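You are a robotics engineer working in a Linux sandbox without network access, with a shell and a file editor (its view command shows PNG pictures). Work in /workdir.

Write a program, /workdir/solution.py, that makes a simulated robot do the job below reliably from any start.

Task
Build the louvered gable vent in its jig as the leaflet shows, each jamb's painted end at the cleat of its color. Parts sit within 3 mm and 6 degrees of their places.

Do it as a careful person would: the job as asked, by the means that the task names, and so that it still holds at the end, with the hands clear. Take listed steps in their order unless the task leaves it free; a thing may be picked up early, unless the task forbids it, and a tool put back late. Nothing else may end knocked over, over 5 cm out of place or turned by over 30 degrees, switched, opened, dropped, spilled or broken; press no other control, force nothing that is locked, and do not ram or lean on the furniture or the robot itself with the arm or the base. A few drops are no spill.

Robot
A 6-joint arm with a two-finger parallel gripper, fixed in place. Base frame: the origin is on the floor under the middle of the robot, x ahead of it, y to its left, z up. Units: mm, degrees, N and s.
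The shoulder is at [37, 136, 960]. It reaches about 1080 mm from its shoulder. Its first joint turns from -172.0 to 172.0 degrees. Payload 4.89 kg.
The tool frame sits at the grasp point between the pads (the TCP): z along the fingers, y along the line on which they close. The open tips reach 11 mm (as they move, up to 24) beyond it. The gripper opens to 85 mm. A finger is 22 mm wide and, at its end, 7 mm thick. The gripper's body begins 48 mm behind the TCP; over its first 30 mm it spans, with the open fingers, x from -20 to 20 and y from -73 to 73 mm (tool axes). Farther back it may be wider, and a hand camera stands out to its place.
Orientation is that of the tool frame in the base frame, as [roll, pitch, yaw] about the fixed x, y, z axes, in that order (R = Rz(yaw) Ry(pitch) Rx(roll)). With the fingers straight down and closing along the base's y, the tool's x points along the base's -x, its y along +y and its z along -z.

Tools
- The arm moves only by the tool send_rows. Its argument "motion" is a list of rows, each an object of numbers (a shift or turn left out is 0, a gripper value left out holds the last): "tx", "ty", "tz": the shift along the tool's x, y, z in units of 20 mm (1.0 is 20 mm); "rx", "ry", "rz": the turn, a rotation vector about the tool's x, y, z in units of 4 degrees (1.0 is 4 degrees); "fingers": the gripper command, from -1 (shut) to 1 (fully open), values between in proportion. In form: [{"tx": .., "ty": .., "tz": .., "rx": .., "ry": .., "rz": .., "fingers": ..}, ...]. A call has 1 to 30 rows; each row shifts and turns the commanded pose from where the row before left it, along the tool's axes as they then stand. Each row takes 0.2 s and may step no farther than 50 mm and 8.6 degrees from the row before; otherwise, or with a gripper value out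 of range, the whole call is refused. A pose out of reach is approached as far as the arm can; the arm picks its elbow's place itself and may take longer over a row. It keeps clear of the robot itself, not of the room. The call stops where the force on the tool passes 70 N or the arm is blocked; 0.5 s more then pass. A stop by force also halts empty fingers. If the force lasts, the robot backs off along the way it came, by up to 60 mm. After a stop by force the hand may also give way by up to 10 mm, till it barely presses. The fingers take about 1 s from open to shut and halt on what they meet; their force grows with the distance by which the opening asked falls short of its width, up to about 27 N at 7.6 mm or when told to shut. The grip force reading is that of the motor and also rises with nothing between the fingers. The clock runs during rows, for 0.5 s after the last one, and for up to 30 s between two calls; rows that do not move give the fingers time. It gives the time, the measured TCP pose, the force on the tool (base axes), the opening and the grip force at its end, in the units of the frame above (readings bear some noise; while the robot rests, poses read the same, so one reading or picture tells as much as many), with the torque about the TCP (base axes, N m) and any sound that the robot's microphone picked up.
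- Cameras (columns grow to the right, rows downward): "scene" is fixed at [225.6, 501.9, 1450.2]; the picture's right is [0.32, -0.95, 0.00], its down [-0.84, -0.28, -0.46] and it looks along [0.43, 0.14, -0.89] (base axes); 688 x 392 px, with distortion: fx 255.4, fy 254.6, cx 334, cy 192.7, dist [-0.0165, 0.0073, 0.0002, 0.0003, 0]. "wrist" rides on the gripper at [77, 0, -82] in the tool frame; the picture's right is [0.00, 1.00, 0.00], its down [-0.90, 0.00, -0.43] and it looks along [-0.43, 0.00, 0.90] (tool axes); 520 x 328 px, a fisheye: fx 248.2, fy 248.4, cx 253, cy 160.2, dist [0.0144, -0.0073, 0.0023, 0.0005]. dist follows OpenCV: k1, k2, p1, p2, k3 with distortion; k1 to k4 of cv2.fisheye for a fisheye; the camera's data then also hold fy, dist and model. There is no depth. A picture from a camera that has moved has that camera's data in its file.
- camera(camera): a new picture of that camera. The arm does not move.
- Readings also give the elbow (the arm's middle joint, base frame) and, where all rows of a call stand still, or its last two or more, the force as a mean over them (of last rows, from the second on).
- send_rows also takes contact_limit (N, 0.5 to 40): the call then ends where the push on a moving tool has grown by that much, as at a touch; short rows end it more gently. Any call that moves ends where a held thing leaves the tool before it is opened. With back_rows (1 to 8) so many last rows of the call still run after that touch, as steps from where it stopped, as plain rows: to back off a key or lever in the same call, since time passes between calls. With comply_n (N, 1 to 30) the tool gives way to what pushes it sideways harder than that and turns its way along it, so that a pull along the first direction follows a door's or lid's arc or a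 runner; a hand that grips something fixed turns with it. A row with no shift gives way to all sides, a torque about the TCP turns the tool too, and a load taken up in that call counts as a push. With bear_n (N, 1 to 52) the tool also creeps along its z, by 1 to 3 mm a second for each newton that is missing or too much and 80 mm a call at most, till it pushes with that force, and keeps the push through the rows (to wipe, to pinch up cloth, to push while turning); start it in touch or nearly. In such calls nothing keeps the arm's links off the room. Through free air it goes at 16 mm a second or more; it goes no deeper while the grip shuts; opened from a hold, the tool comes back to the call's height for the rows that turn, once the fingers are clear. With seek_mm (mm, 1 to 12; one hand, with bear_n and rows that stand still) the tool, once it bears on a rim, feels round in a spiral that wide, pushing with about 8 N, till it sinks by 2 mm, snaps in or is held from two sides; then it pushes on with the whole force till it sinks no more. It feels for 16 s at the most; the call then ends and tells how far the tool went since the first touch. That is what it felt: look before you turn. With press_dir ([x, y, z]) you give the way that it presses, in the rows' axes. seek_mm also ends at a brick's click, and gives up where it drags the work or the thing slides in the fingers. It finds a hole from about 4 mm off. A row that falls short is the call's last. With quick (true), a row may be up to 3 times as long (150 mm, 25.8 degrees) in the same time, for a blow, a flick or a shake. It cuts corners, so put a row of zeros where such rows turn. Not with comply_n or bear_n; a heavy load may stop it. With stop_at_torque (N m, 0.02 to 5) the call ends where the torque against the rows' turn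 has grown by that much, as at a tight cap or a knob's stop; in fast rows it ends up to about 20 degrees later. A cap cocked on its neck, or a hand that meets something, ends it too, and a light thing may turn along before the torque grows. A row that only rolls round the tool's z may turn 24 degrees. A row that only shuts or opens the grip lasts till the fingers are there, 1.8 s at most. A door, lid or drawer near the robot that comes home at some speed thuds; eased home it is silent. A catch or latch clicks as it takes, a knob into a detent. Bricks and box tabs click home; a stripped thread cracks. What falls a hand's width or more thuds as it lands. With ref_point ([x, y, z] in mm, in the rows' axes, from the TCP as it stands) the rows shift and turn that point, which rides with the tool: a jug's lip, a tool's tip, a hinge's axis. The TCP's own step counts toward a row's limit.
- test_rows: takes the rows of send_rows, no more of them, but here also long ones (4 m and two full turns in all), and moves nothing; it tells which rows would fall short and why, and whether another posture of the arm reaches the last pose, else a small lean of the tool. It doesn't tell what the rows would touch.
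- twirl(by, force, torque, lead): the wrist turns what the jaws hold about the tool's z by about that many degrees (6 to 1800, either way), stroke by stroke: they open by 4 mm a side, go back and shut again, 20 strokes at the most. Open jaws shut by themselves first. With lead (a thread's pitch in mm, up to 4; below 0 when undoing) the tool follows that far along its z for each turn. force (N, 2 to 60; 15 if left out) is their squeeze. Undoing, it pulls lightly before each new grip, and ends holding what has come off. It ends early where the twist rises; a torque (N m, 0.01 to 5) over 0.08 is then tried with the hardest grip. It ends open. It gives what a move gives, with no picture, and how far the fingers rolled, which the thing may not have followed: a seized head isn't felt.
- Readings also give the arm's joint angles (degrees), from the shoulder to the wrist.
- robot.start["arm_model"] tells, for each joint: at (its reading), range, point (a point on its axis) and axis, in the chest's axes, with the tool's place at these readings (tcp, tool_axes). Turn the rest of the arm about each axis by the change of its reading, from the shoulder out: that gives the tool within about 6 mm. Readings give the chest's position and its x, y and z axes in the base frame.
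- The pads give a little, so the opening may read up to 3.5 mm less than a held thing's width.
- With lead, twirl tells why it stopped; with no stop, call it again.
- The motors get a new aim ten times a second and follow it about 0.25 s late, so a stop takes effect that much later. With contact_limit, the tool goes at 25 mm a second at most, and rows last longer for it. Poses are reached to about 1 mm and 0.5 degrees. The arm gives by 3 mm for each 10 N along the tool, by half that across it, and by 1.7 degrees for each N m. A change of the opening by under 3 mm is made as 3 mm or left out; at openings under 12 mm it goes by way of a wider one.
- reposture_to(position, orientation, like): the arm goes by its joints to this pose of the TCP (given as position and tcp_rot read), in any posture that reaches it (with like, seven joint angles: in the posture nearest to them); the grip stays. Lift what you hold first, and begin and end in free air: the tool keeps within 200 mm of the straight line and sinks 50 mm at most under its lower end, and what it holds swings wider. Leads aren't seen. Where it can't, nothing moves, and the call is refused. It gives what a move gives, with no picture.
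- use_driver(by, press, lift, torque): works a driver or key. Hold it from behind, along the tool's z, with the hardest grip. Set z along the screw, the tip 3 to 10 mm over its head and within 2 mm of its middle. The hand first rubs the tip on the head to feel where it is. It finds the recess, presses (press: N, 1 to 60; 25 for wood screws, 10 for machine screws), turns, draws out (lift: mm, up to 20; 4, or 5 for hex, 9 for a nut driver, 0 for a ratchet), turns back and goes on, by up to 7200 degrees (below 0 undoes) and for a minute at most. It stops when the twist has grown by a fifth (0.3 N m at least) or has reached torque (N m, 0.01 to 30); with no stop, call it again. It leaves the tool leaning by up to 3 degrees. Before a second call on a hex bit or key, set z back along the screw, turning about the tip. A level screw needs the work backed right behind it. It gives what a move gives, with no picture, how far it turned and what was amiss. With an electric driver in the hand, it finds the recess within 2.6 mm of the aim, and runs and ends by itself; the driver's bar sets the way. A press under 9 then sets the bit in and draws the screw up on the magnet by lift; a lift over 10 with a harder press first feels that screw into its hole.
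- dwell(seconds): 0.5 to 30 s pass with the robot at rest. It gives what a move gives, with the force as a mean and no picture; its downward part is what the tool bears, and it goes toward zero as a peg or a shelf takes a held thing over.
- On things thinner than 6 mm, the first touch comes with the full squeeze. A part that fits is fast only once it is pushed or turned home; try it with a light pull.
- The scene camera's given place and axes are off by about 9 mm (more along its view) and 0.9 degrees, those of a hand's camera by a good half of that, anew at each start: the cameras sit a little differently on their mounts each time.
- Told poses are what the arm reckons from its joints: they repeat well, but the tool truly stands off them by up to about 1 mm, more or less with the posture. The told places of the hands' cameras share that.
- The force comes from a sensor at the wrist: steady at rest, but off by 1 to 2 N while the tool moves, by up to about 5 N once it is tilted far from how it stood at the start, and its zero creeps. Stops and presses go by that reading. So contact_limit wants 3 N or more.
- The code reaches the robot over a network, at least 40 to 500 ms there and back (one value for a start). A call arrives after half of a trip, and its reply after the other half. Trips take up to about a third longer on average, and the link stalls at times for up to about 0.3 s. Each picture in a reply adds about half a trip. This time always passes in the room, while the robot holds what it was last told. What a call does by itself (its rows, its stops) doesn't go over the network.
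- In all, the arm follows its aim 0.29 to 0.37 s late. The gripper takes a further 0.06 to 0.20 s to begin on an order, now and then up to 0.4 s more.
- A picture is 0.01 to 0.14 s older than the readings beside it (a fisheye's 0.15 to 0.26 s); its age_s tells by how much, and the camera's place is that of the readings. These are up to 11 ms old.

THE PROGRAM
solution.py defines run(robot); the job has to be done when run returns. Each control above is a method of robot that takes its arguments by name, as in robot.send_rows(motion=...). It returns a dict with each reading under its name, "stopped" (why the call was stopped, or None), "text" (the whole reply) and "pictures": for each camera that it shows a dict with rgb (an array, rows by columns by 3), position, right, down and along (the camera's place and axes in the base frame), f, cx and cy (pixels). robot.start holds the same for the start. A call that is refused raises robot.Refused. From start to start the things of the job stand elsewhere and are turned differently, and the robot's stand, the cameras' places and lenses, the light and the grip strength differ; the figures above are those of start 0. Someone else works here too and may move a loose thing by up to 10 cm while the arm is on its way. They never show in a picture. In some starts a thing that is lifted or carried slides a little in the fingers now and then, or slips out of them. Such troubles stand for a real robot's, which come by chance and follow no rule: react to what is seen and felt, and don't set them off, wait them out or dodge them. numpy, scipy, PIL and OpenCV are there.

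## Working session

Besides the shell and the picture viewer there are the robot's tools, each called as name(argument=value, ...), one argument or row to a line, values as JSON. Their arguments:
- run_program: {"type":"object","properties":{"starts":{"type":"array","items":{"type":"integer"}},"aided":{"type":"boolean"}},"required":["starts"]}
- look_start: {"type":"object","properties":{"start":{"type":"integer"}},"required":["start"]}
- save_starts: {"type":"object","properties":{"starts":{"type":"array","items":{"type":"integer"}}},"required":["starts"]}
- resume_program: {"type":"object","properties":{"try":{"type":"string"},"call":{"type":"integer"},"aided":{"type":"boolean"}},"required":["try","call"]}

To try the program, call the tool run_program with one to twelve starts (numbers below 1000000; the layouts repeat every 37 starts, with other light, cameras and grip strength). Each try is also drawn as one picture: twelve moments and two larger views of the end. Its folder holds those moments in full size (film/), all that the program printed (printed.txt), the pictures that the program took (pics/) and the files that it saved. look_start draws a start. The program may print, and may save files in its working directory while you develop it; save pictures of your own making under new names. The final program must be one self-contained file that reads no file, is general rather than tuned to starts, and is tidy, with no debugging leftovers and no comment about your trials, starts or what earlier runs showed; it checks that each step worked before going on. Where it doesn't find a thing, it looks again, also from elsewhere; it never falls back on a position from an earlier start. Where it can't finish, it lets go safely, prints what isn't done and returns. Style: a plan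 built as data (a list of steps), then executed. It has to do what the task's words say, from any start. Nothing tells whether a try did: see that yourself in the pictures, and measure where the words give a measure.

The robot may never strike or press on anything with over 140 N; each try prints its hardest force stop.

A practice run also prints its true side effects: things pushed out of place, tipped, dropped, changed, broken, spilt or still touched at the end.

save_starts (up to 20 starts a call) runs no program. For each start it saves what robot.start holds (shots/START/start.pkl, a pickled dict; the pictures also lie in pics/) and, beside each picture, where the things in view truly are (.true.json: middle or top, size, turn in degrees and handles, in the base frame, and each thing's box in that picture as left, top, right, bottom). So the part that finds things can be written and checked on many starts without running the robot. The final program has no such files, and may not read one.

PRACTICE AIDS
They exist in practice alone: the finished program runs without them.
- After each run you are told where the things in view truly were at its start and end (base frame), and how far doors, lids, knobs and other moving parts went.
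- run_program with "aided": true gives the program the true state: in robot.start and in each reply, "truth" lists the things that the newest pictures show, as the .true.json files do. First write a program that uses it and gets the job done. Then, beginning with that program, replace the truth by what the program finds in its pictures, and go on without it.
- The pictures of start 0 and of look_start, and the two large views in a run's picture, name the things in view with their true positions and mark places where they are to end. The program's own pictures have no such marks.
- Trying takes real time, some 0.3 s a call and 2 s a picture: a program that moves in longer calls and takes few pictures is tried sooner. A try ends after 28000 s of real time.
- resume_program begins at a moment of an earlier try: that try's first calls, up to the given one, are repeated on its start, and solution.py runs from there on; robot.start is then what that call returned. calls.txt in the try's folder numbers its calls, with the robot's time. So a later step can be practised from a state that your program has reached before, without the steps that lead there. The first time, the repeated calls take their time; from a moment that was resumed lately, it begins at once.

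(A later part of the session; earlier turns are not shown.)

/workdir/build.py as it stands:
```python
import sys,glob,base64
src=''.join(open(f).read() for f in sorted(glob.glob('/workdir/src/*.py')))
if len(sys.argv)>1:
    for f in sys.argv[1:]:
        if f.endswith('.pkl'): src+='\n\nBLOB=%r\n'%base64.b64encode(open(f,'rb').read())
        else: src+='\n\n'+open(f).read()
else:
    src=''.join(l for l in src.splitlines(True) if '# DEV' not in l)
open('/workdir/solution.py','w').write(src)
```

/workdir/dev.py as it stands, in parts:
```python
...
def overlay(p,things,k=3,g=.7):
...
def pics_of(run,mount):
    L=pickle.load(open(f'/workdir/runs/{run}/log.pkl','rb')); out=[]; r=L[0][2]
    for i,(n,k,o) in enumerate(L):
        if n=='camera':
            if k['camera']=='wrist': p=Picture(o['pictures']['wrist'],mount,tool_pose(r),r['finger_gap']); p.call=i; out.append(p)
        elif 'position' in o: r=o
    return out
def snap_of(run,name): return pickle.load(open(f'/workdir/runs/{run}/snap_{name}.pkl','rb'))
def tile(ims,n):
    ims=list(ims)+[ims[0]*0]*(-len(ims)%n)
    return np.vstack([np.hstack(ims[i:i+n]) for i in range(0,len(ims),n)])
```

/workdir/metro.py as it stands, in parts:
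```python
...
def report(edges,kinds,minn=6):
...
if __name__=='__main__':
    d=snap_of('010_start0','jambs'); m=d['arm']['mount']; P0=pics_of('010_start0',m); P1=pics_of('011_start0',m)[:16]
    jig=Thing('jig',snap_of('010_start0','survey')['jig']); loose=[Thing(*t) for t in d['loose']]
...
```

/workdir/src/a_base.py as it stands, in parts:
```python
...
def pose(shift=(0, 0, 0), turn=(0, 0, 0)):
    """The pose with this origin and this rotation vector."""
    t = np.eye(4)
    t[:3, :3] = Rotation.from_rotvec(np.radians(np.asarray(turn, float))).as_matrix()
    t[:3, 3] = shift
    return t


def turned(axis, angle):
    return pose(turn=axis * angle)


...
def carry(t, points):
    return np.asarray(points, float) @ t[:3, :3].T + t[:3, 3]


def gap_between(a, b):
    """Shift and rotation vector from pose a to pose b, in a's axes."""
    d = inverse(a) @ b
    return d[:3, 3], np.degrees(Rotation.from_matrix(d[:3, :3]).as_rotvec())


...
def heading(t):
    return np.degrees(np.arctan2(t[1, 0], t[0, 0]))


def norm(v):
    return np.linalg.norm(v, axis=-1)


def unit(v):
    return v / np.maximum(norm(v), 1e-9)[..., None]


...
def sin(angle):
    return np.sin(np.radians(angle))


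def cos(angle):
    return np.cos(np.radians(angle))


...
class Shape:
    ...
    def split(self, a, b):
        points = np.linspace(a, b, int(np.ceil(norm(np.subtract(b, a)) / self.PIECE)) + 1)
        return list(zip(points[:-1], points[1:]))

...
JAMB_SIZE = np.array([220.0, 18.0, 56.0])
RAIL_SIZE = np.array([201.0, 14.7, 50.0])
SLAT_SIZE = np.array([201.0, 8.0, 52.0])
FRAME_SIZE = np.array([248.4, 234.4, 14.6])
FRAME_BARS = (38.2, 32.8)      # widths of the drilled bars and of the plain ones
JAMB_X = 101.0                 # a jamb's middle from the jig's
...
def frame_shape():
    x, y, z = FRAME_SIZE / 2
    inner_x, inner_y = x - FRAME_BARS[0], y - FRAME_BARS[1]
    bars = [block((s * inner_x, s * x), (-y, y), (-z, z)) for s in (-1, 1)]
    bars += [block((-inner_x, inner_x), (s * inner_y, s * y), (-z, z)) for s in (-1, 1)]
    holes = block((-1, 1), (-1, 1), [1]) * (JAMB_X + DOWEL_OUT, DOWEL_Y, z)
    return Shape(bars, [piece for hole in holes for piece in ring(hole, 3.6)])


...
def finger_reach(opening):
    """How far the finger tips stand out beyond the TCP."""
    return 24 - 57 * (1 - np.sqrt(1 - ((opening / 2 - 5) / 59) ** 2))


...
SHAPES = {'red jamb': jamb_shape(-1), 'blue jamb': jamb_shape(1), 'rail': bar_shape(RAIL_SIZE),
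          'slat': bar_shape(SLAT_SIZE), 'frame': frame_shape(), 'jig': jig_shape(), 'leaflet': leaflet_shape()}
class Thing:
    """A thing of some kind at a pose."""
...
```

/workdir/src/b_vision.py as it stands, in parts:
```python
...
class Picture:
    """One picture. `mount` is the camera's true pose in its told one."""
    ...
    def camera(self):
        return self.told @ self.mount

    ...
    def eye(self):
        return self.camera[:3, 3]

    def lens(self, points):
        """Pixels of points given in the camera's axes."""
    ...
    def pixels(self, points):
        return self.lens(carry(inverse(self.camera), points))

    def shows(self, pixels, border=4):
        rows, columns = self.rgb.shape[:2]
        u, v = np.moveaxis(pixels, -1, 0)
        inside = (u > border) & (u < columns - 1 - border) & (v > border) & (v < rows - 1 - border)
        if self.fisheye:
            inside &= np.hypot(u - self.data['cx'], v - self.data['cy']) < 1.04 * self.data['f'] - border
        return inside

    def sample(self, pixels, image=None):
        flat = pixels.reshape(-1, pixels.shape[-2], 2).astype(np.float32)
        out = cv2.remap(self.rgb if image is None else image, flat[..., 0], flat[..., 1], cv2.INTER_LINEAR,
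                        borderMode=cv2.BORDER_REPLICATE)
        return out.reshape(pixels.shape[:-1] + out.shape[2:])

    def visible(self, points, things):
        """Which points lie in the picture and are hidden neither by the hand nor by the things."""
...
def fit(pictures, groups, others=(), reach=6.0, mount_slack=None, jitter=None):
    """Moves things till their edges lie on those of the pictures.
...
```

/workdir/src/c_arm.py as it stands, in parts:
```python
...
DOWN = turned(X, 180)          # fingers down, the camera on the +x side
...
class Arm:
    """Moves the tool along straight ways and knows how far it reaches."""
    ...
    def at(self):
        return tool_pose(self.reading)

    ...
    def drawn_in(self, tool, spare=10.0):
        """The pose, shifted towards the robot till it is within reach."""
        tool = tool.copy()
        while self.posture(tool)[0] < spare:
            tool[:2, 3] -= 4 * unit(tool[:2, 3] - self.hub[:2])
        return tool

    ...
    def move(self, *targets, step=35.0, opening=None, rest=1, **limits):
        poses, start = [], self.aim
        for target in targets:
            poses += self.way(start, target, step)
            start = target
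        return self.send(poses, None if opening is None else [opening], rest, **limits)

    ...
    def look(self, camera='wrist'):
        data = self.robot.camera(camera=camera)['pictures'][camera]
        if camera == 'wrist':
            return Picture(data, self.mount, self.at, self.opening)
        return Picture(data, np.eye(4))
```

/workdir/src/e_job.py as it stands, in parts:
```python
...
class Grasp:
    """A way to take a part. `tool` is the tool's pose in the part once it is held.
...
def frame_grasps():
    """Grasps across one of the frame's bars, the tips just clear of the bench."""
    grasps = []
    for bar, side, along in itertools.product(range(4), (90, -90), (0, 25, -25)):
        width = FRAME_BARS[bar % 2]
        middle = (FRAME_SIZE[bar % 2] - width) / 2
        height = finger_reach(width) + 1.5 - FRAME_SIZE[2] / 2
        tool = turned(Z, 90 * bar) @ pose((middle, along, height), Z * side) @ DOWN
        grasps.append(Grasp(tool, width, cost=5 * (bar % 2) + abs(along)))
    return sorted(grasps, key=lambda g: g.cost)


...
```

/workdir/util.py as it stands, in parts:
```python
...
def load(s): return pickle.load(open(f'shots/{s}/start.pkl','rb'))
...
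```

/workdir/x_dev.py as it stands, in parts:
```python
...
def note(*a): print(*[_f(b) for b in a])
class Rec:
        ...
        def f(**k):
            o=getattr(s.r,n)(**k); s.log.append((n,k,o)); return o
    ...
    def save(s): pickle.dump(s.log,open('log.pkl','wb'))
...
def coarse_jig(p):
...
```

resume_program(
  try="014_start0",
  call=210,
)

```text
start 0: the program ran to its end; ended at 466 s after 22 calls; force stops 0; side effects: none; picture: runs/015_start0/film.png
truly, at the start (base frame, mm): red tipped jamb middle [371.0, 702.0, 773.0], turned -40.0 degrees; blue tipped jamb middle [603.0, 451.0, 773.0], turned 136.0 degrees; louver slat middle [677.0, 279.0, 772.0], turned -49.0 degrees; louver slat middle [711.0, 309.0, 772.0], turned -49.0 degrees; louver slat middle [746.0, 340.0, 772.0], turned -49.0 degrees; louver slat middle [780.0, 370.0, 772.0], turned -49.0 degrees; thick frame rail middle [815.0, 400.0, 771.0], turned -49.0 degrees; thick frame rail middle [866.0, 542.0, 765.0], turned -35.0 degrees; face frame middle [235.0, 776.0, 747.0], turned -131.0 degrees; slat stand middle [763.0, 355.0, 751.0], turned -49.0 degrees
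truly, at the end (base frame, mm): red tipped jamb middle [443.0, 646.0, 785.0], turned -41.0 degrees; blue tipped jamb middle [597.0, 514.0, 785.0], turned -41.0 degrees; louver slat middle [485.0, 538.0, 781.0], turned -41.0 degrees; louver slat middle [508.0, 566.0, 781.0], turned -41.0 degrees; louver slat middle [532.0, 593.0, 781.0], turned -41.0 degrees; louver slat middle [555.0, 620.0, 781.0], turned -41.0 degrees; thick frame rail middle [461.0, 510.0, 783.0], turned -41.0 degrees; thick frame rail middle [581.0, 649.0, 783.0], turned -40.0 degrees; face frame middle [520.0, 580.0, 815.0], turned 139.0 degrees; leaflet middle [633.0, 802.0, 873.0], turned -45.0 degrees
pick frame 0 (0.75 132.3) ((-0.35 0.47 -0.64) (-0.00 -0.01 -0.04))
 shut None 31.9 (-0.10 -0.40 1.10) ((0.35 -0.22 -0.41) (0.02 -0.15 -0.21))
 up 31.9 (0.20 -0.60 -1.70) (-0.06 0.16 0.00)
 check (0.50 55.5) ((-2.63 -0.34 1.75) (0.43 0.99 -0.06)) jig (0.00 1.00) ((-0.18 -0.21 -0.14) (0.11 -0.05 -0.03))
 bring ((0.25 -0.09 -0.30) (0.25 -0.07 -0.24))
  12 None ((0.25 -0.09 0.20) (0.25 -0.07 0.26)) (0.54 -0.32 -1.20) (0.03 0.27 0.03)
  9 None ((0.31 -0.17 0.40) (0.31 -0.14 0.46)) (0.47 -0.38 -1.00) (0.04 0.20 0.04)
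  6 None ((-0.16 0.05 0.30) (-0.16 0.08 0.36)) (0.05 -0.21 -1.30) (0.02 0.18 0.02)
  3 None ((-0.35 0.27 1.61) (-0.35 0.29 0.80)) (0.61 -0.40 -0.30) (-0.04 0.10 0.03)
  0 None ((-0.12 0.11 3.03) (-0.13 -0.32 0.92)) (0.32 -0.53 1.50) (0.01 -0.30 -0.03)
  -2 None ((0.16 0.06 4.23) (0.15 -0.37 2.12)) (-0.53 -0.47 3.30) (0.06 -0.33 -0.02)
 placed red jamb (0.00 0.00) ((-101.0 -0.49 28.0) (-0.01 -0.01 90.2))
 placed blue jamb (0.49 8.88) ((101.1 0.23 28.1) (0.01 -0.01 89.8))
 placed rail (0.73 17.0) ((1.15 -91.6 31.0) (0.01 0.05 0.10))
 placed rail (1.00 5.44) ((1.37 92.3 31.0) (0.25 -0.01 -0.03))
 placed slat (0.92 39.9) ((1.40 -54.9 29.7) (-35.0 -0.09 -0.05))
 placed slat (0.92 26.5) ((1.02 -19.4 29.9) (-34.9 0.06 0.01))
 placed slat (0.83 26.3) ((1.21 16.6 29.8) (-34.9 0.18 -0.03))
 placed slat (0.45 6.68) ((0.94 53.3 29.0) (-34.7 0.06 -0.08))
 placed frame (0.67 114.1) ((0.63 -0.22 63.3) (-0.10 0.47 -179.8))
```

```bash
cd /workdir && cat > t4.py <<'EOF'
from metro import *
m=pose((1.22,1.9,3.24),(0.01,.21,.44)); P=pics_of('015_start0',m); print([p.call for p in P])
save(tile([overlay(p,[],k=1.5) for p in P[1:]],2),'v/a.png')
EOF
python3 t4.py
```

```text
[3, 9, 11, 18, 22]
```

View /workdir/v/a.png

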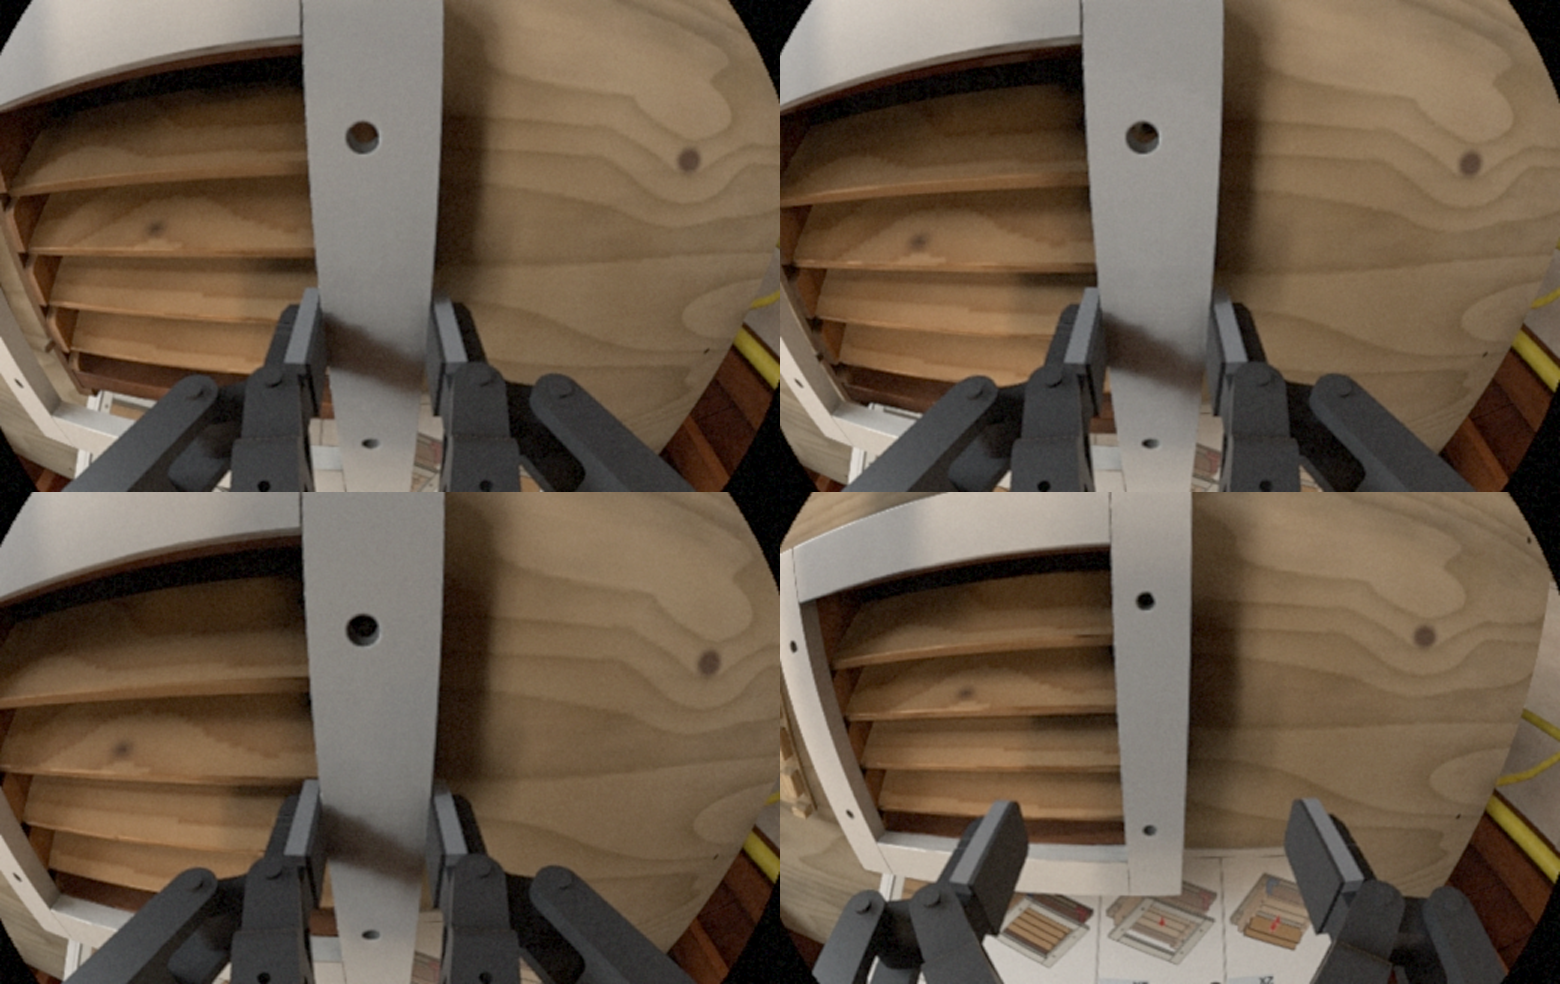

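```bash
cd /workdir && sed -i 's/^FRAME_BARS = (38.2, 32.8) /FRAME_BARS = (32.0, 38.0) /' src/a_base.py && cat > t4.py <<'EOF'
from metro import *
m=pose((1.22,1.9,3.24),(0.01,.21,.44)); d=snap_of('010_start0','survey')
P=pics_of('010_start0',m)[:4]+pics_of('015_start0',m)[:1]+pics_of('011_start0',m)[2:6]
fr=[Thing(*t) for t in d['loose'] if t[0]=='frame'][0]; others=[Thing(*t) for t in d['loose'] if t[0]!='frame']
a=fr.at
for z in (0,90):
    fr.at=a@turned(Z,z)
    for _ in range(2): f=fit(P,[([fr],[2,2,.3,.01,.01,1])],others,reach=6,jitter=[.4]*3+[.07]*3)
    note(z,f[fr],fr.at[:3,3],heading(fr.at))
    if z==0: report(fit.edges,['frame'],4); im=overlay(P[4],[fr],k=2.5)
save(im,'v/a.png')
EOF
python3 t4.py
```

```text
0 (0.76 651.1) (234.5 775.6 747.7) -130.9
frame
   [-124.2    0.     7.3] dir [0. 1. 0.] 112 x+0.30(0.08) z+0.56(0.14)
   [  -0.  -117.2    7.3] dir [1. 0. 0.] 78 y+0.25(0.09) z-0.11(0.16)
   [ -0.  117.2   7.3] dir [1. 0. 0.] 76 y+0.20(0.07) z-0.76(0.21)
   [92.2 -0.   7.3] dir [0. 1. 0.] 42 x-0.54(0.06) z+0.62(0.22)
   [124.2   0.    7.3] dir [0. 1. 0.] 76 x-0.22(0.07) z+0.85(0.21)
90 (0.38 626.2) (228.4 779.9 748.4) -40.9
```

View /workdir/v/a.png

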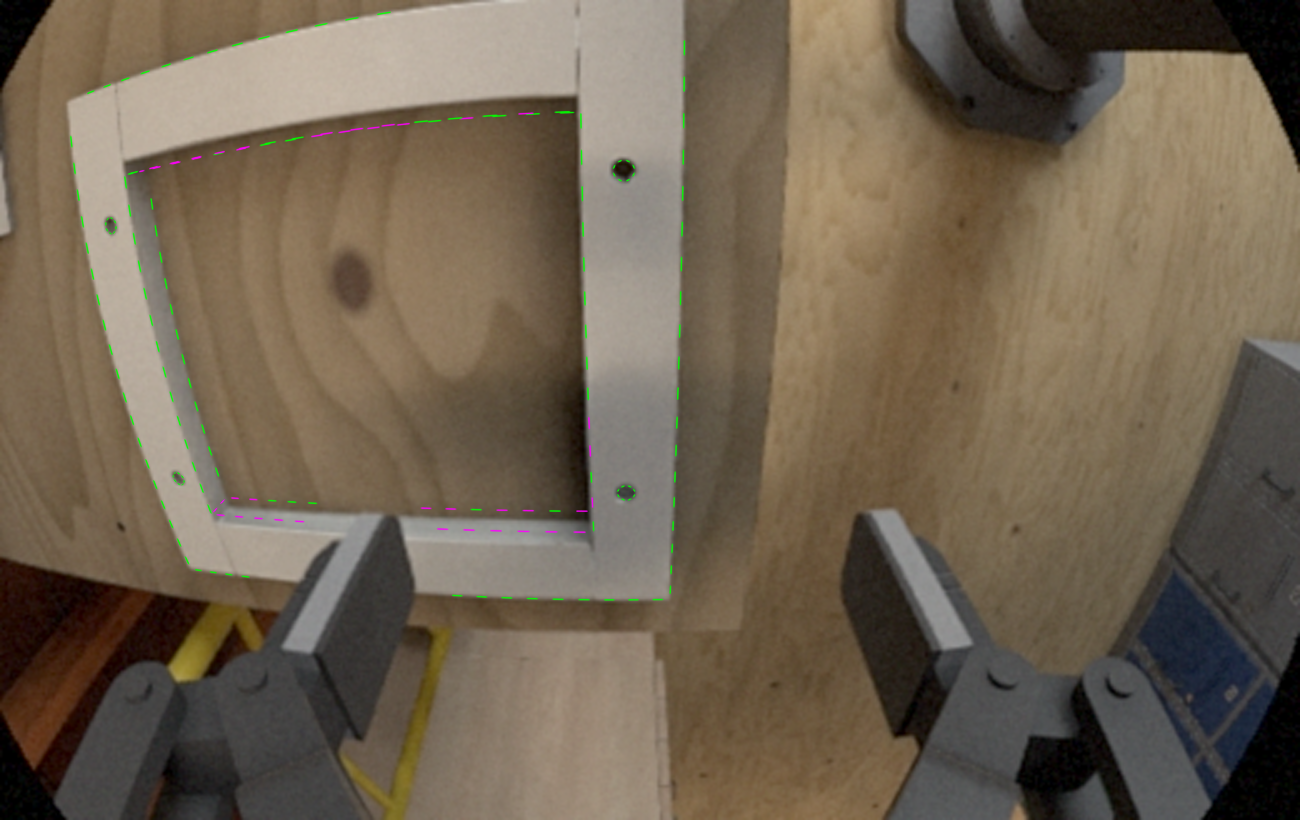

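```bash
cd /workdir && python3 - <<'EOF'
s=open('src/a_base.py').read()
s=s.replace("FRAME_SIZE = np.array([248.4, 234.4, 14.6])","FRAME_SIZE = np.array([248.0, 234.0, 15.0])")
import re
s=re.sub(r"FRAME_BARS = .*\n","FRAME_BAR = 32.2\n",s)
s=s.replace("inner_x, inner_y = x - FRAME_BARS[0], y - FRAME_BARS[1]","inner_x, inner_y = x - FRAME_BAR, y - FRAME_BAR")
open('src/a_base.py','w').write(s)
s=open('src/e_job.py').read()
s=s.replace("""        width = FRAME_BARS[bar % 2]
        middle = (FRAME_SIZE[bar % 2] - width) / 2
        height = finger_reach(width) + 1.5""","""        middle = (FRAME_SIZE[bar % 2] - FRAME_BAR) / 2
        height = finger_reach(FRAME_BAR) + 1.5""").replace("Grasp(tool, width, cost=5","Grasp(tool, FRAME_BAR, cost=5")
open('src/e_job.py','w').write(s)
EOF
cat > x_t.py <<'EOF'
SURVEY=[(-330,-130,90,0),(-430,-10,0,0),(-230,-10,180,0),(-100,40,0,0),(0,-140,90,0),(130,30,180,0),(170,110,0,0),(300,-150,90,-10),(430,60,180,0),(250,-40,0,0)]
def run(robot):
    robot=Rec(robot); arm=Arm(robot)
    jig=coarse_jig(Picture(robot.start['pictures']['scene'],np.eye(4)))
    for x,y,az,tilt in SURVEY:
        t=jig@pose((x,y,290),Z*(az+180))@DOWN@turned(Y,tilt)@pose((-77.8,0,81.8))
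        arm.move(arm.drawn_in(t,20),rest=2,step=45); arm.look()
    robot.camera(camera='scene')
    robot.save()
EOF
python3 build.py x_dev.py x_t.py
```

```text
(no output)
```

run_program(
  starts=[47,58,60,72,41,63],
  aided=true,
)

```text
start 47: the program ran to its end; ended at 48 s after 21 calls; force stops 0; side effects: none; picture: runs/016_start47/film.png
truly, at the start (base frame, mm): red tipped jamb middle [509.0, 637.0, 773.0], turned -53.0 degrees; blue tipped jamb middle [748.0, 391.0, 773.0], turned -66.0 degrees; louver slat middle [771.0, 201.0, 772.0], turned -53.0 degrees; louver slat middle [808.0, 229.0, 772.0], turned -53.0 degrees; louver slat middle [845.0, 257.0, 772.0], turned -53.0 degrees; louver slat middle [881.0, 284.0, 772.0], turned -53.0 degrees; thick frame rail middle [918.0, 312.0, 771.0], turned -53.0 degrees; thick frame rail middle [841.0, 586.0, 765.0], turned 126.0 degrees; face frame middle [432.0, 789.0, 747.0], turned -50.0 degrees
truly, at the end (base frame, mm): red tipped jamb middle [509.0, 637.0, 773.0], turned -53.0 degrees; blue tipped jamb middle [748.0, 391.0, 773.0], turned -66.0 degrees; louver slat middle [771.0, 201.0, 772.0], turned -53.0 degrees; louver slat middle [808.0, 229.0, 772.0], turned -53.0 degrees; louver slat middle [845.0, 257.0, 772.0], turned -53.0 degrees; louver slat middle [881.0, 284.0, 772.0], turned -53.0 degrees; thick frame rail middle [918.0, 312.0, 771.0], turned -53.0 degrees; thick frame rail middle [841.0, 586.0, 765.0], turned 126.0 degrees; face frame middle [432.0, 789.0, 747.0], turned -50.0 degrees; slat stand middle [863.0, 270.0, 751.0], turned -53.0 degrees; red test cap middle [959.0, -59.0, 752.0], turned -142.0 degrees; plaster guard middle [1142.0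, 97.0, 768.0], turned -52.0 degrees; red supply tail middle [1039.0, -64.0, 748.0], turned -142.0 degrees
solution.py:851: RuntimeWarning: divide by zero encountered in scalar divide
  u=p.pixels(P); J=np.stack([p.pixels(P+e)-u for e in (X,Y)],1); d=np.linalg.solve(J,uv-u); P[:2]+=d*min(1,200/norm(d))

start 58: the program ran to its end; ended at 50 s after 21 calls; force stops 0; side effects: none; picture: runs/016_start58/film.png
truly, at the start (base frame, mm): red tipped jamb middle [332.0, 658.0, 773.0], turned -41.0 degrees; blue tipped jamb middle [600.0, 494.0, 773.0], turned -43.0 degrees; louver slat middle [669.0, 301.0, 772.0], turned -47.0 degrees; louver slat middle [703.0, 332.0, 772.0], turned -47.0 degrees; louver slat middle [736.0, 363.0, 772.0], turned -47.0 degrees; louver slat middle [770.0, 394.0, 772.0], turned -47.0 degrees; thick frame rail middle [804.0, 425.0, 771.0], turned -47.0 degrees; thick frame rail middle [849.0, 573.0, 765.0], turned -50.0 degrees; face frame middle [265.0, 834.0, 747.0], turned -37.0 degrees
truly, at the end (base frame, mm): red tipped jamb middle [332.0, 658.0, 773.0], turned -41.0 degrees; blue tipped jamb middle [600.0, 494.0, 773.0], turned -43.0 degrees; louver slat middle [669.0, 301.0, 772.0], turned -47.0 degrees; louver slat middle [703.0, 332.0, 772.0], turned -47.0 degrees; louver slat middle [736.0, 363.0, 772.0], turned -47.0 degrees; louver slat middle [770.0, 394.0, 772.0], turned -47.0 degrees; thick frame rail middle [804.0, 425.0, 771.0], turned -47.0 degrees; thick frame rail middle [849.0, 573.0, 765.0], turned -50.0 degrees; face frame middle [265.0, 834.0, 747.0], turned -37.0 degrees; slat stand middle [753.0, 379.0, 751.0], turned -47.0 degrees; red test cap middle [907.0, 78.0,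 752.0], turned -130.0 degrees; plaster guard middle [1055.0, 267.0, 768.0], turned -40.0 degrees; red supply tail middle [987.0, 89.0, 748.0], turned -130.0 degrees
solution.py:851: RuntimeWarning: divide by zero encountered in scalar divide
  u=p.pixels(P); J=np.stack([p.pixels(P+e)-u for e in (X,Y)],1); d=np.linalg.solve(J,uv-u); P[:2]+=d*min(1,200/norm(d))

start 60: the program ran to its end; ended at 50 s after 21 calls; force stops 0; side effects: none; picture: runs/016_start60/film.png
truly, at the start (base frame, mm): red tipped jamb middle [741.0, -300.0, 773.0], turned -131.0 degrees; blue tipped jamb middle [638.0, -532.0, 773.0], turned -63.0 degrees; louver slat middle [292.0, -494.0, 772.0], turned -147.0 degrees; louver slat middle [317.0, -533.0, 772.0], turned -147.0 degrees; louver slat middle [342.0, -571.0, 772.0], turned -147.0 degrees; louver slat middle [367.0, -610.0, 772.0], turned -147.0 degrees; thick frame rail middle [516.0, -763.0, 765.0], turned 61.0 degrees; thick frame rail middle [418.0, -687.0, 771.0], turned -147.0 degrees; face frame middle [811.0, -135.0, 747.0], turned -134.0 degrees; slat stand middle [355.0, -590.0, 751.0], turned -147.0 degrees
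truly, at the end (base frame, mm): red tipped jamb middle [741.0, -300.0, 773.0], turned -131.0 degrees; blue tipped jamb middle [638.0, -532.0, 773.0], turned -63.0 degrees; louver slat middle [292.0, -494.0, 772.0], turned -147.0 degrees; louver slat middle [317.0, -533.0, 772.0], turned -147.0 degrees; louver slat middle [342.0, -571.0, 772.0], turned -147.0 degrees; louver slat middle [367.0, -610.0, 772.0], turned -147.0 degrees; thick frame rail middle [516.0, -763.0, 765.0], turned 61.0 degrees; thick frame rail middle [418.0, -687.0, 771.0], turned -147.0 degrees; face frame middle [811.0, -135.0, 747.0], turned -134.0 degrees; slat stand middle [355.0, -590.0, 751.0], turned -147.0 degrees; red test cap middle [38.0, -742.0, 752.0], turned 136.0 degrees; plaster guard middle [217.0, -902.0, 768.0], turned -134.0 degrees; red supply tail middle [44.0, -823.0, 748.0], turned 136.0 degrees
solution.py:851: RuntimeWarning: divide by zero encountered in scalar divide
  u=p.pixels(P); J=np.stack([p.pixels(P+e)-u for e in (X,Y)],1); d=np.linalg.solve(J,uv-u); P[:2]+=d*min(1,200/norm(d))

start 72: the program ran to its end; ended at 53 s after 21 calls; force stops 0; side effects: none; picture: runs/016_start72/film.png
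truly, at the start (base frame, mm): red tipped jamb middle [563.0, 688.0, 773.0], turned 126.0 degrees; blue tipped jamb middle [768.0, 427.0, 773.0], turned -39.0 degrees; louver slat middle [744.0, 220.0, 772.0], turned -53.0 degrees; louver slat middle [781.0, 247.0, 772.0], turned -53.0 degrees; louver slat middle [818.0, 275.0, 772.0], turned -53.0 degrees; louver slat middle [854.0, 303.0, 772.0], turned -53.0 degrees; thick frame rail middle [891.0, 330.0, 771.0], turned -53.0 degrees; thick frame rail middle [1012.0, 483.0, 765.0], turned 87.0 degrees; face frame middle [378.0, 761.0, 747.0], turned -45.0 degrees
truly, at the end (base frame, mm): red tipped jamb middle [563.0, 688.0, 773.0], turned 126.0 degrees; blue tipped jamb middle [768.0, 427.0, 773.0], turned -39.0 degrees; louver slat middle [744.0, 220.0, 772.0], turned -53.0 degrees; louver slat middle [781.0, 247.0, 772.0], turned -53.0 degrees; louver slat middle [818.0, 275.0, 772.0], turned -53.0 degrees; louver slat middle [854.0, 303.0, 772.0], turned -53.0 degrees; thick frame rail middle [891.0, 330.0, 771.0], turned -53.0 degrees; thick frame rail middle [1012.0, 483.0, 765.0], turned 87.0 degrees; face frame middle [378.0, 761.0, 747.0], turned -45.0 degrees; slat stand middle [836.0, 289.0, 751.0], turned -53.0 degrees; red test cap middle [985.0, -20.0, 752.0], turned -137.0 degrees; plaster guard middle [1155.0, 150.0, 768.0], turned -47.0 degrees; red supply tail middle [1066.0, -19.0, 748.0], turned -137.0 degrees
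solution.py:851: RuntimeWarning: divide by zero encountered in scalar divide
  u=p.pixels(P); J=np.stack([p.pixels(P+e)-u for e in (X,Y)],1); d=np.linalg.solve(J,uv-u); P[:2]+=d*min(1,200/norm(d))

start 41: the program ran to its end; ended at 49 s after 21 calls; force stops 0; side effects: none; picture: runs/016_start41/film.png
truly, at the start (base frame, mm): red tipped jamb middle [357.0, 672.0, 773.0], turned 148.0 degrees; blue tipped jamb middle [551.0, 413.0, 773.0], turned -40.0 degrees; louver slat middle [668.0, 224.0, 772.0], turned -27.0 degrees; louver slat middle [689.0, 265.0, 772.0], turned -27.0 degrees; louver slat middle [710.0, 306.0, 772.0], turned -27.0 degrees; louver slat middle [731.0, 347.0, 772.0], turned -27.0 degrees; thick frame rail middle [752.0, 388.0, 771.0], turned -27.0 degrees; thick frame rail middle [872.0, 516.0, 765.0], turned 160.0 degrees; face frame middle [215.0, 783.0, 747.0], turned -40.0 degrees
truly, at the end (base frame, mm): red tipped jamb middle [357.0, 672.0, 773.0], turned 148.0 degrees; blue tipped jamb middle [551.0, 413.0, 773.0], turned -40.0 degrees; louver slat middle [668.0, 224.0, 772.0], turned -27.0 degrees; louver slat middle [689.0, 265.0, 772.0], turned -27.0 degrees; louver slat middle [710.0, 306.0, 772.0], turned -27.0 degrees; louver slat middle [731.0, 347.0, 772.0], turned -27.0 degrees; thick frame rail middle [752.0, 388.0, 771.0], turned -27.0 degrees; thick frame rail middle [872.0, 516.0, 765.0], turned 160.0 degrees; face frame middle [215.0, 783.0, 747.0], turned -40.0 degrees; slat stand middle [721.0, 327.0, 751.0], turned -27.0 degrees; plaster guard middle [1040.0, 228.0, 768.0], turned -39.0 degrees; red test cap middle [896.0, 36.0, 752.0], turned -129.0 degrees; red supply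 tail middle [976.0, 49.0, 748.0], turned -129.0 degrees
solution.py:851: RuntimeWarning: divide by zero encountered in scalar divide
  u=p.pixels(P); J=np.stack([p.pixels(P+e)-u for e in (X,Y)],1); d=np.linalg.solve(J,uv-u); P[:2]+=d*min(1,200/norm(d))

start 63: the program ran to its end; ended at 56 s after 21 calls; force stops 0; side effects: none; picture: runs/016_start63/film.png
truly, at the start (base frame, mm): red tipped jamb middle [376.0, 647.0, 773.0], turned -39.0 degrees; blue tipped jamb middle [686.0, 525.0, 773.0], turned 132.0 degrees; louver slat middle [716.0, 317.0, 772.0], turned -51.0 degrees; louver slat middle [751.0, 346.0, 772.0], turned -51.0 degrees; louver slat middle [787.0, 375.0, 772.0], turned -51.0 degrees; louver slat middle [823.0, 404.0, 772.0], turned -51.0 degrees; thick frame rail middle [858.0, 433.0, 771.0], turned -51.0 degrees; thick frame rail middle [894.0, 462.0, 771.0], turned -51.0 degrees; face frame middle [300.0, 827.0, 747.0], turned 56.0 degrees
truly, at the end (base frame, mm): red tipped jamb middle [376.0, 647.0, 773.0], turned -39.0 degrees; blue tipped jamb middle [686.0, 525.0, 773.0], turned 132.0 degrees; louver slat middle [716.0, 317.0, 772.0], turned -51.0 degrees; louver slat middle [751.0, 346.0, 772.0], turned -51.0 degrees; louver slat middle [787.0, 375.0, 772.0], turned -51.0 degrees; louver slat middle [823.0, 404.0, 772.0], turned -51.0 degrees; thick frame rail middle [858.0, 433.0, 771.0], turned -51.0 degrees; thick frame rail middle [894.0, 462.0, 771.0], turned -51.0 degrees; face frame middle [300.0, 827.0, 747.0], turned 56.0 degrees; slat stand middle [805.0, 389.0, 751.0], turned -51.0 degrees; red test cap middle [906.0, 26.0, 752.0], turned -131.0 degrees; plaster guard middle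 [1058.0, 212.0, 768.0], turned -41.0 degrees; red supply tail middle [986.0, 35.0, 748.0], turned -131.0 degrees
solution.py:851: RuntimeWarning: divide by zero encountered in scalar divide
  u=p.pixels(P); J=np.stack([p.pixels(P+e)-u for e in (X,Y)],1); d=np.linalg.solve(J,uv-u); P[:2]+=d*min(1,200/norm(d))
```

```bash
cd /workdir && cat >> dev.py <<'EOF'
JIGS=json.load(open('/workdir/jigs.json'))
def survey_of(run):
    L=pickle.load(open(f'/workdir/runs/{run}/log.pkl','rb')); s=int(run.split('start')[1])%37
    truth=[t for t in map(from_truth,json.load(open(f'/workdir/shots/{s}/pics/000_scene.true.json'))['things']) if t]
    return pics_of(run,np.eye(4)),Picture(L[0][2]['pictures']['scene'],np.eye(4)),pose((*JIGS[str(s)][:2],752),Z*JIGS[str(s)][2]),truth
EOF
cat > t7.py <<'EOF'
from dev import *
ims=[]
for run in sorted(glob.glob('runs/016*')):
    P,sc,J,T=survey_of(run.split('/')[1])
    p=P[7]; a=p.rgb+8; l=np.log(a); med=np.median(l[60:190,100:420].reshape(-1,3),0)
    c=l-med; rg=c[...,0]-c[...,1]; gb=c[...,1]-c[...,2]
    ims+=[p.data['rgb'],cv2.applyColorMap(np.clip(rg*400+50,0,255).astype(np.uint8),cv2.COLORMAP_TURBO)[...,::-1]]
save(tile(ims,4)[:,:],'v/a.png')
EOF
python3 t7.py
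```

```text
(no output)
```

View /workdir/v/a.png

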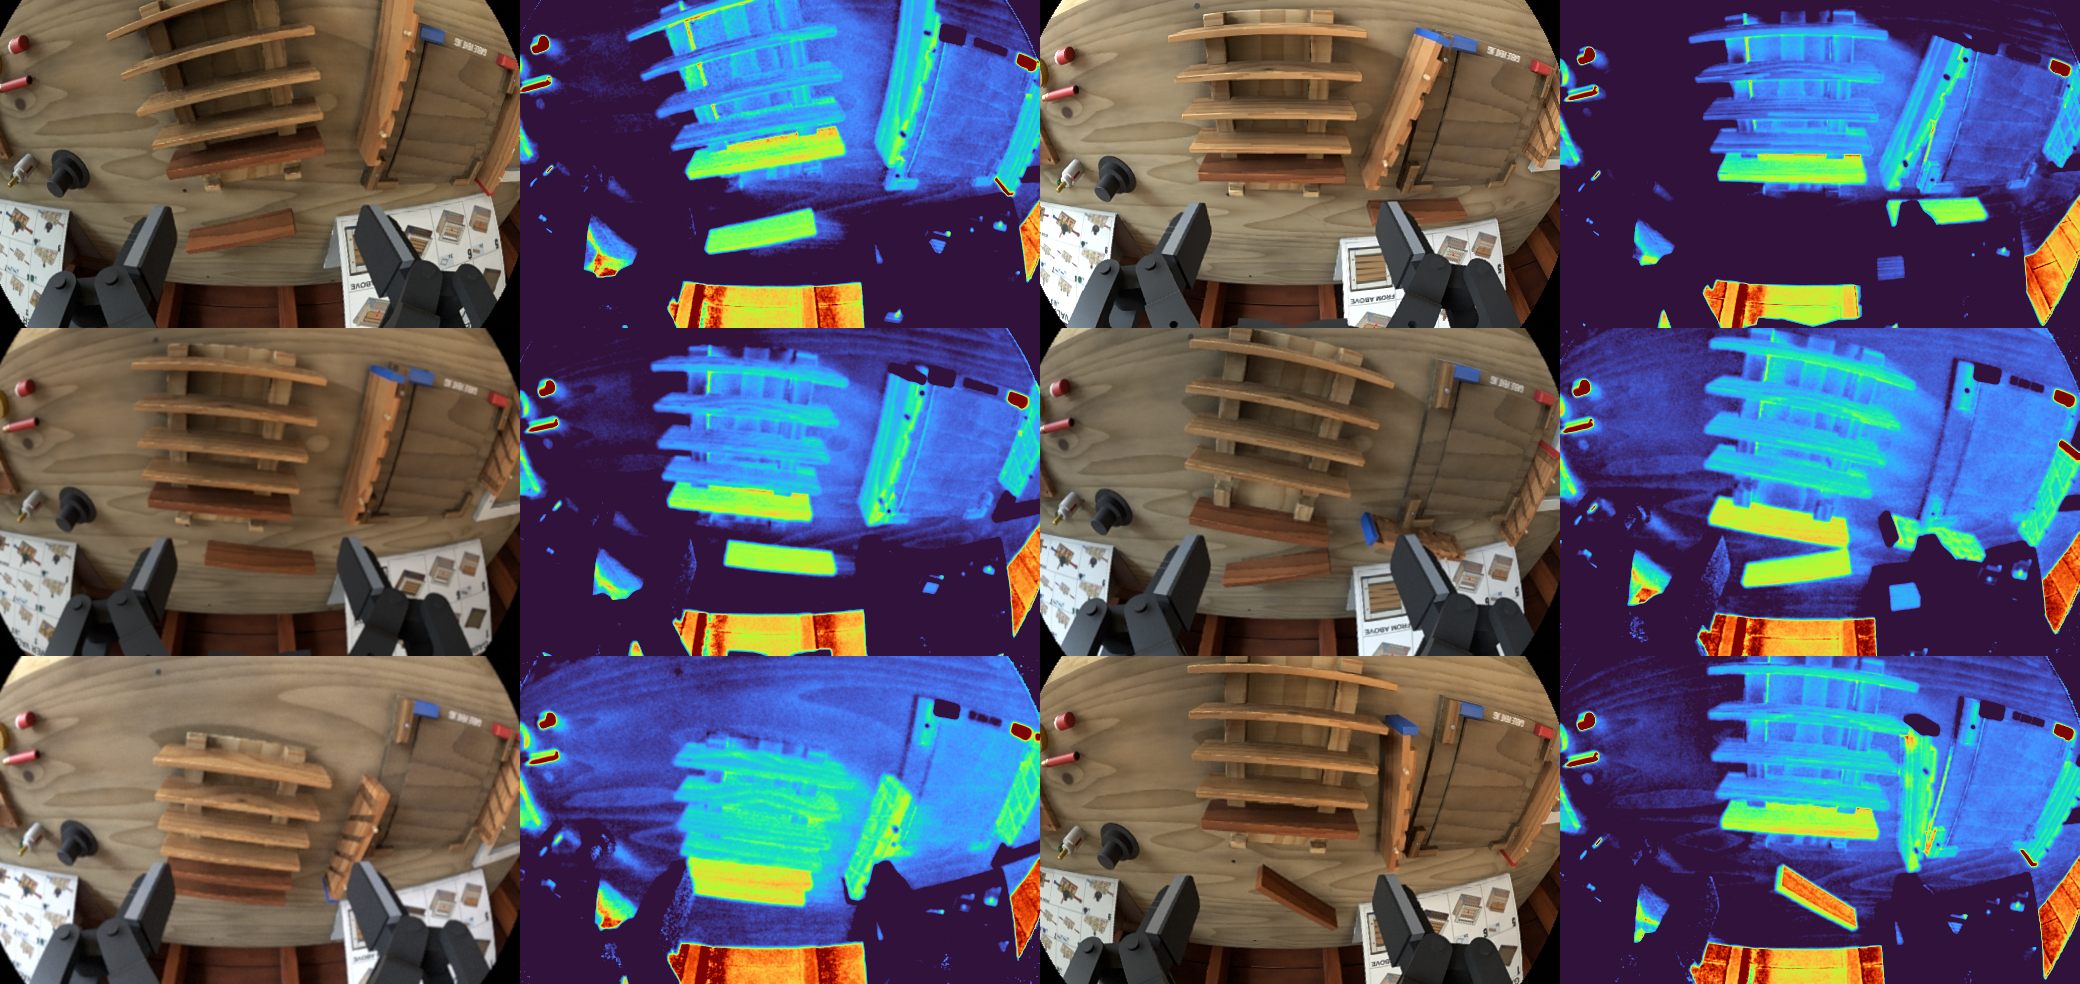

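```bash
cd /workdir && python3 - <<'EOF'
s=open('src/b_vision.py').read()
s=s.replace("""    def shows(self, pixels""",'''    def on_level(self, pixels, height):
        """Where the rays through these pixels meet a level plane (NaN if they pass above it)."""
        flat = (np.asarray(pixels, float) - (self.data['cx'], self.data['cy'])) / (self.data['f'], self.data['fy'])
        wanted = flat.copy()
        for _ in range(5):
            radius = norm(flat)[..., None]
            rays = np.concatenate([unit(flat) * np.sin(radius), np.cos(radius)] if self.fisheye
                                  else [flat, np.ones_like(radius)], -1)
            flat += wanted - (self.lens(rays) - (self.data['cx'], self.data['cy'])) / (self.data['f'], self.data['fy'])
        rays = rays @ self.camera[:3, :3].T
        return self.eye + rays * (height - self.eye[2]) / np.where(rays[..., 2:] < -0.1, rays[..., 2:], np.nan)

    def shows(self, pixels''')
open('src/b_vision.py','w').write(s)
EOF
cat > src/d_find.py <<'EOF'


# ---------------------------------------------------------------- finding things

def colours(picture, points):
    """Logarithms of the colours that show at these points."""
    return np.log(picture.sample(picture.pixels(points)) + 8)


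class Chart:
    """A level area, seen from above: the edges and the redness on which the pictures agree at a height."""

    CELL = 2.0

    def __init__(self, pictures, centre, half_size):
        self.pictures, self.centre, self.layers = pictures, centre, {}
        xs, ys = (np.arange(-h, h + 1, self.CELL) for h in half_size)
        self.cells = np.stack([*np.meshgrid(xs, ys), np.zeros((len(ys), len(xs)))], -1)

    def layer(self, height):
        """Per cell: edge strength times the cosine and sine of twice its direction, and redness."""
        height = round(height)
        if height not in self.layers:
            points = carry(self.centre, self.cells)
            points[..., 2] = height
            total, weights = 0.0, 0.25
            for picture in self.pictures:
                sparse = points[::4, ::4]
                seen = picture.visible(sparse.reshape(-1, 3), []).reshape(sparse.shape[:2])
                if seen.sum() < 20:
                    continue
                steep = unit(picture.eye - sparse)[..., 2]
                weight = cv2.erode((seen * steep ** 4).astype(np.float32), np.ones((3, 3)))
                weight = cv2.resize(weight, points.shape[1::-1])[..., None]
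                colour = colours(picture, points)
                gx, gy = (cv2.Sobel(colour, -1, *order, scale=0.125) for order in ((1, 0), (0, 1)))
                edge = np.stack([(gx * gx - gy * gy).sum(2), (2 * gx * gy).sum(2)], -1)
                edge /= norm(edge)[..., None] + 0.08 ** 2
                red = colour[..., 0] - colour[..., 1]
                red = np.clip((red - np.median(red[::4, ::4][seen])) / 0.15, -1, 1)
                total, weights = total + weight * np.dstack([edge, red]), weights + weight
            self.layers[height] = (total / weights + np.zeros(points.shape)).astype(np.float32)
        return self.layers[height]

    def stencil(self, outline, redness):
        """Weights that pick out these level pieces of line from a layer."""
        reach = int(norm(outline[..., :2]).max() / self.CELL) + 5
        stencil = np.zeros((2 * reach + 1, 2 * reach + 1, 3), np.float32)
        chord = outline[:, 1] - outline[:, 0]
        normal = np.cross(Z, unit(chord))
        doubled = np.stack([normal[:, 0] ** 2 - normal[:, 1] ** 2, 2 * normal[:, 0] * normal[:, 1]], 1)
        value = doubled * (norm(chord) / norm(chord).sum() / 8)[:, None]
        for along, (aside, gain) in itertools.product((np.arange(8) + 0.5) / 8, ((0, 1), (-4, -0.35), (4, -0.35))):
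            at = (outline[:, 0] + along * chord + aside * normal)[:, :2] / self.CELL + reach
            for corner in itertools.product((0, 1), repeat=2):
                cell = np.floor(at).astype(int) + corner
                np.add.at(stencil[..., :2], (cell[:, 1], cell[:, 0]), gain * value * (1 - np.abs(at - cell)).prod(1)[:, None])
        face = cv2.fillConvexPoly(np.zeros(stencil.shape[:2], np.float32),
                                  cv2.convexHull((outline[:, 0, :2] / self.CELL + reach).round().astype(np.int32)), 1)
        stencil[..., 2] = redness * face / face.sum()
        return stencil

    def search(self, shape, lie, headings, redness=0.0, count=6, levels=1):
        """The likeliest poses of a shape that lies so (a pose above the origin), best first."""
        pieces = carry(lie, shape.pieces)
        pieces = pieces[np.abs(pieces[:, 0, 2] - pieces[:, 1, 2]) < 0.1]
        heights = pieces[:, 0, 2].round(1)
        best, best_heading = np.full(self.cells.shape[:2], -9.0), np.zeros(self.cells.shape[:2])
        for angle in headings:
            score = 0
            for height in np.unique(heights)[-levels:]:
                outline = carry(turned(Z, angle), pieces[heights == height])
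                stencil, layer = self.stencil(outline, redness), self.layer(height)
                score += sum(cv2.filter2D(layer[..., k], -1, stencil[..., k], borderType=cv2.BORDER_CONSTANT)
                             for k in range(3 if redness else 2))
            best_heading[score > best] = angle
            best = np.maximum(best, score)
        peaks = np.argwhere(best == cv2.dilate(best, np.ones((7, 7))))
        found = []
        for cell in sorted(map(tuple, peaks), key=lambda c: -best[c])[:20 * count]:
            at = self.centre @ pose(self.cells[cell], Z * best_heading[cell])
            at[2, 3] = 0
            if all(norm(gap_between(other, at)[0] * (1 / 12, 1, 1)) > 6 for _, other in found):
                found.append((best[cell], at))
        return [(score, at @ lie) for score, at in found[:count]]
EOF
cat > t8.py <<'EOF'
from dev import *
runs=[r.split('/')[1] for r in sorted(glob.glob('runs/016*'))+sorted(glob.glob('runs/007*'))]
SIZES={'red jamb': JAMB_SIZE, 'blue jamb': JAMB_SIZE, 'rail': RAIL_SIZE, 'slat': SLAT_SIZE, 'frame': FRAME_SIZE}
ims=[]
for run in runs:
    P,sc,J,T=survey_of(run); t0=time.time()
    c=Chart(P[:4],J@pose((-330,20,0)),(260,260))
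    r=c.search(SHAPES['frame'],pose(Z*747.5),np.arange(0,180,3),count=3)
    fr=Thing('frame',r[0][1])
    for rr in (10,5): f=fit(P[:5],[([fr],[8,8,.3,.05,.05,3])],reach=rr,mount_slack=[4,4,4,.7,.7,.7],jitter=[.4]*3+[.07]*3)
    tr=[t for t in T if t.kind=='frame'][0]
    note(run,[s for s,_ in r],f[fr],gap_between(tr.at,fr.at),gap_between(np.eye(4),P[0].mount),time.time()-t0)
    c=Chart(P,J@pose((20,50,0)),(580,350))
    r=Chart(P,J,(170,170)).search(SHAPES['jig'],pose(Z*752),np.arange(-6,6.1,1),count=2,levels=4)
    note('  jig',[s for s,_ in r],gap_between(J,r[0][1]))
    for kind,z,red in (('slat',772,.15),('rail',765,.3),('rail',771,.3),('red jamb',768,.15)):
        t0=time.time(); r=c.search(SHAPES[kind],pose(Z*z),np.arange(0,180,2),red,count=8); o=[]
        for s,at in r:
            t=min(T,key=lambda t:norm(t.at[:2,3]-at[:2,3])); e=gap_between(t.at,at)[0]
            o.append('%.2f%s'%(s,'-' if norm(e[:2]*(.3,1))>6 else t.kind[:4]+'(%d,%d)'%(e[0],e[1])))
        print('  ',kind,z,' '.join(o),'%.1fs'%(time.time()-t0))
    L=c.layer(798); ims.append(np.clip(np.dstack([norm(L[...,:2]),norm(L[...,:2]),L[...,2]*.5+.3])*300,0,255).astype(np.uint8)[::-1])
    if len(ims)==4: break
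save(tile(ims,2),'v/a.png')
EOF
python3 t8.py
```

```text
016_start41 (0.19 0.18 0.18) (0.49 508.8) ((16.3 0.17 -0.07) (0.02 -0.04 90.0)) ((-6.44 -2.17 -13.4) (-1.20 0.02 -0.12)) 0.90
  jig (0.45 0.44) ((-18.0 -24.0 0.00) (0.00 0.00 -0.00))
   slat 772 0.47slat(9,4) 0.42slat(-5,0) 0.41- 0.40- 0.39- 0.39- 0.38- 0.37- 3.4s
   rail 765 0.49rail(9,-3) 0.49- 0.46slat(-9,1) 0.46- 0.45- 0.44- 0.42slat(-7,0) 0.40slat(-10,0) 3.2s
   rail 771 0.52- 0.51rail(7,-2) 0.46blue(0,-5) 0.44slat(-8,2) 0.44slat(-7,1) 0.43rail(3,3) 0.43- 0.42- 3.3s
   red jamb 768 0.29slat(2,0) 0.28- 0.27rail(0,-3) 0.26- 0.26- 0.24- 0.23- 0.23- 3.1s
016_start47 (0.27 0.19 0.18) (0.93 568.1) ((-0.28 0.54 -0.01) (-0.06 0.04 -0.35)) ((1.69 2.52 -1.59) (-0.28 -0.35 0.25)) 0.88
  jig (1.44 0.67) ((-0.00 -2.00 0.00) (0.00 0.00 -1.00))
   slat 772 0.67slat(0,0) 0.65slat(-1,0) 0.64slat(0,0) 0.52blue(0,-4) 0.48- 0.48slat(0,0) 0.42- 0.42- 3.4s
   rail 765 0.62rail(0,0) 0.54slat(-1,1) 0.54slat(0,0) 0.50- 0.47rail(0,0) 0.47- 0.46blue(1,4) 0.45- 3.3s
   rail 771 0.68rail(-2,0) 0.56- 0.52- 0.52slat(0,1) 0.50slat(0,-3) 0.50- 0.49blue(0,2) 0.49- 3.3s
   red jamb 768 0.50blue(-1,1) 0.43red (-1,0) 0.38slat(-1,3) 0.36slat(0,4) 0.36slat(0,3) 0.33- 0.32- 0.31- 3.2s
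016_start58 (0.28 0.20 0.18) (0.92 493.0) ((-0.61 -0.62 -0.02) (-0.07 0.02 0.09)) ((-0.42 -2.14 -5.53) (-0.38 -0.42 0.36)) 0.85
  jig (1.27 0.59) ((2.00 8.00 0.00) (0.00 0.00 -2.00))
   slat 772 0.60slat(0,0) 0.57slat(0,0) 0.55slat(0,0) 0.52blue(0,-3) 0.44slat(0,-1) 0.43- 0.41- 0.41- 3.2s
   rail 765 0.60rail(1,0) 0.53rail(0,-2) 0.51slat(0,0) 0.50slat(0,0) 0.50- 0.46slat(0,0) 0.44- 0.43- 3.5s
   rail 771 0.68rail(0,0) 0.53- 0.51- 0.49- 0.48slat(0,-3) 0.47- 0.47slat(-2,2) 0.47slat(-9,-4) 3.4s
   red jamb 768 0.50blue(0,0) 0.43red (0,0) 0.33slat(-2,4) 0.32- 0.32slat(-1,4) 0.31slat(-10,3) 0.30- 0.30- 3.2s
016_start60 (0.18 0.14 0.14) (0.46 538.2) ((-17.3 0.37 -0.05) (-0.01 -0.07 90.0)) ((-2.12 -3.35 -11.0) (-1.30 -0.64 -0.31)) 0.82
  jig (0.46 0.42) ((-18.0 -6.00 -0.00) (0.00 0.00 3.00))
   slat 772 0.42slat(-2,-4) 0.38- 0.38slat(-12,0) 0.36- 0.34- 0.34- 0.33- 0.31- 3.3s
   rail 765 0.52slat(-10,0) 0.51rail(10,4) 0.47slat(11,4) 0.45- 0.45- 0.45slat(-11,2) 0.44- 0.44- 3.3s
   rail 771 0.53rail(8,3) 0.46- 0.43slat(-15,0) 0.43- 0.42slat(-11,-2) 0.41- 0.41rail(-7,4) 0.40- 3.4s
   red jamb 768 0.29slat(0,0) 0.28rail(8,3) 0.27slat(-3,5) 0.26- 0.25rail(0,3) 0.24slat(-1,0) 0.24- 0.24slat(1,-3) 3.1s
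```

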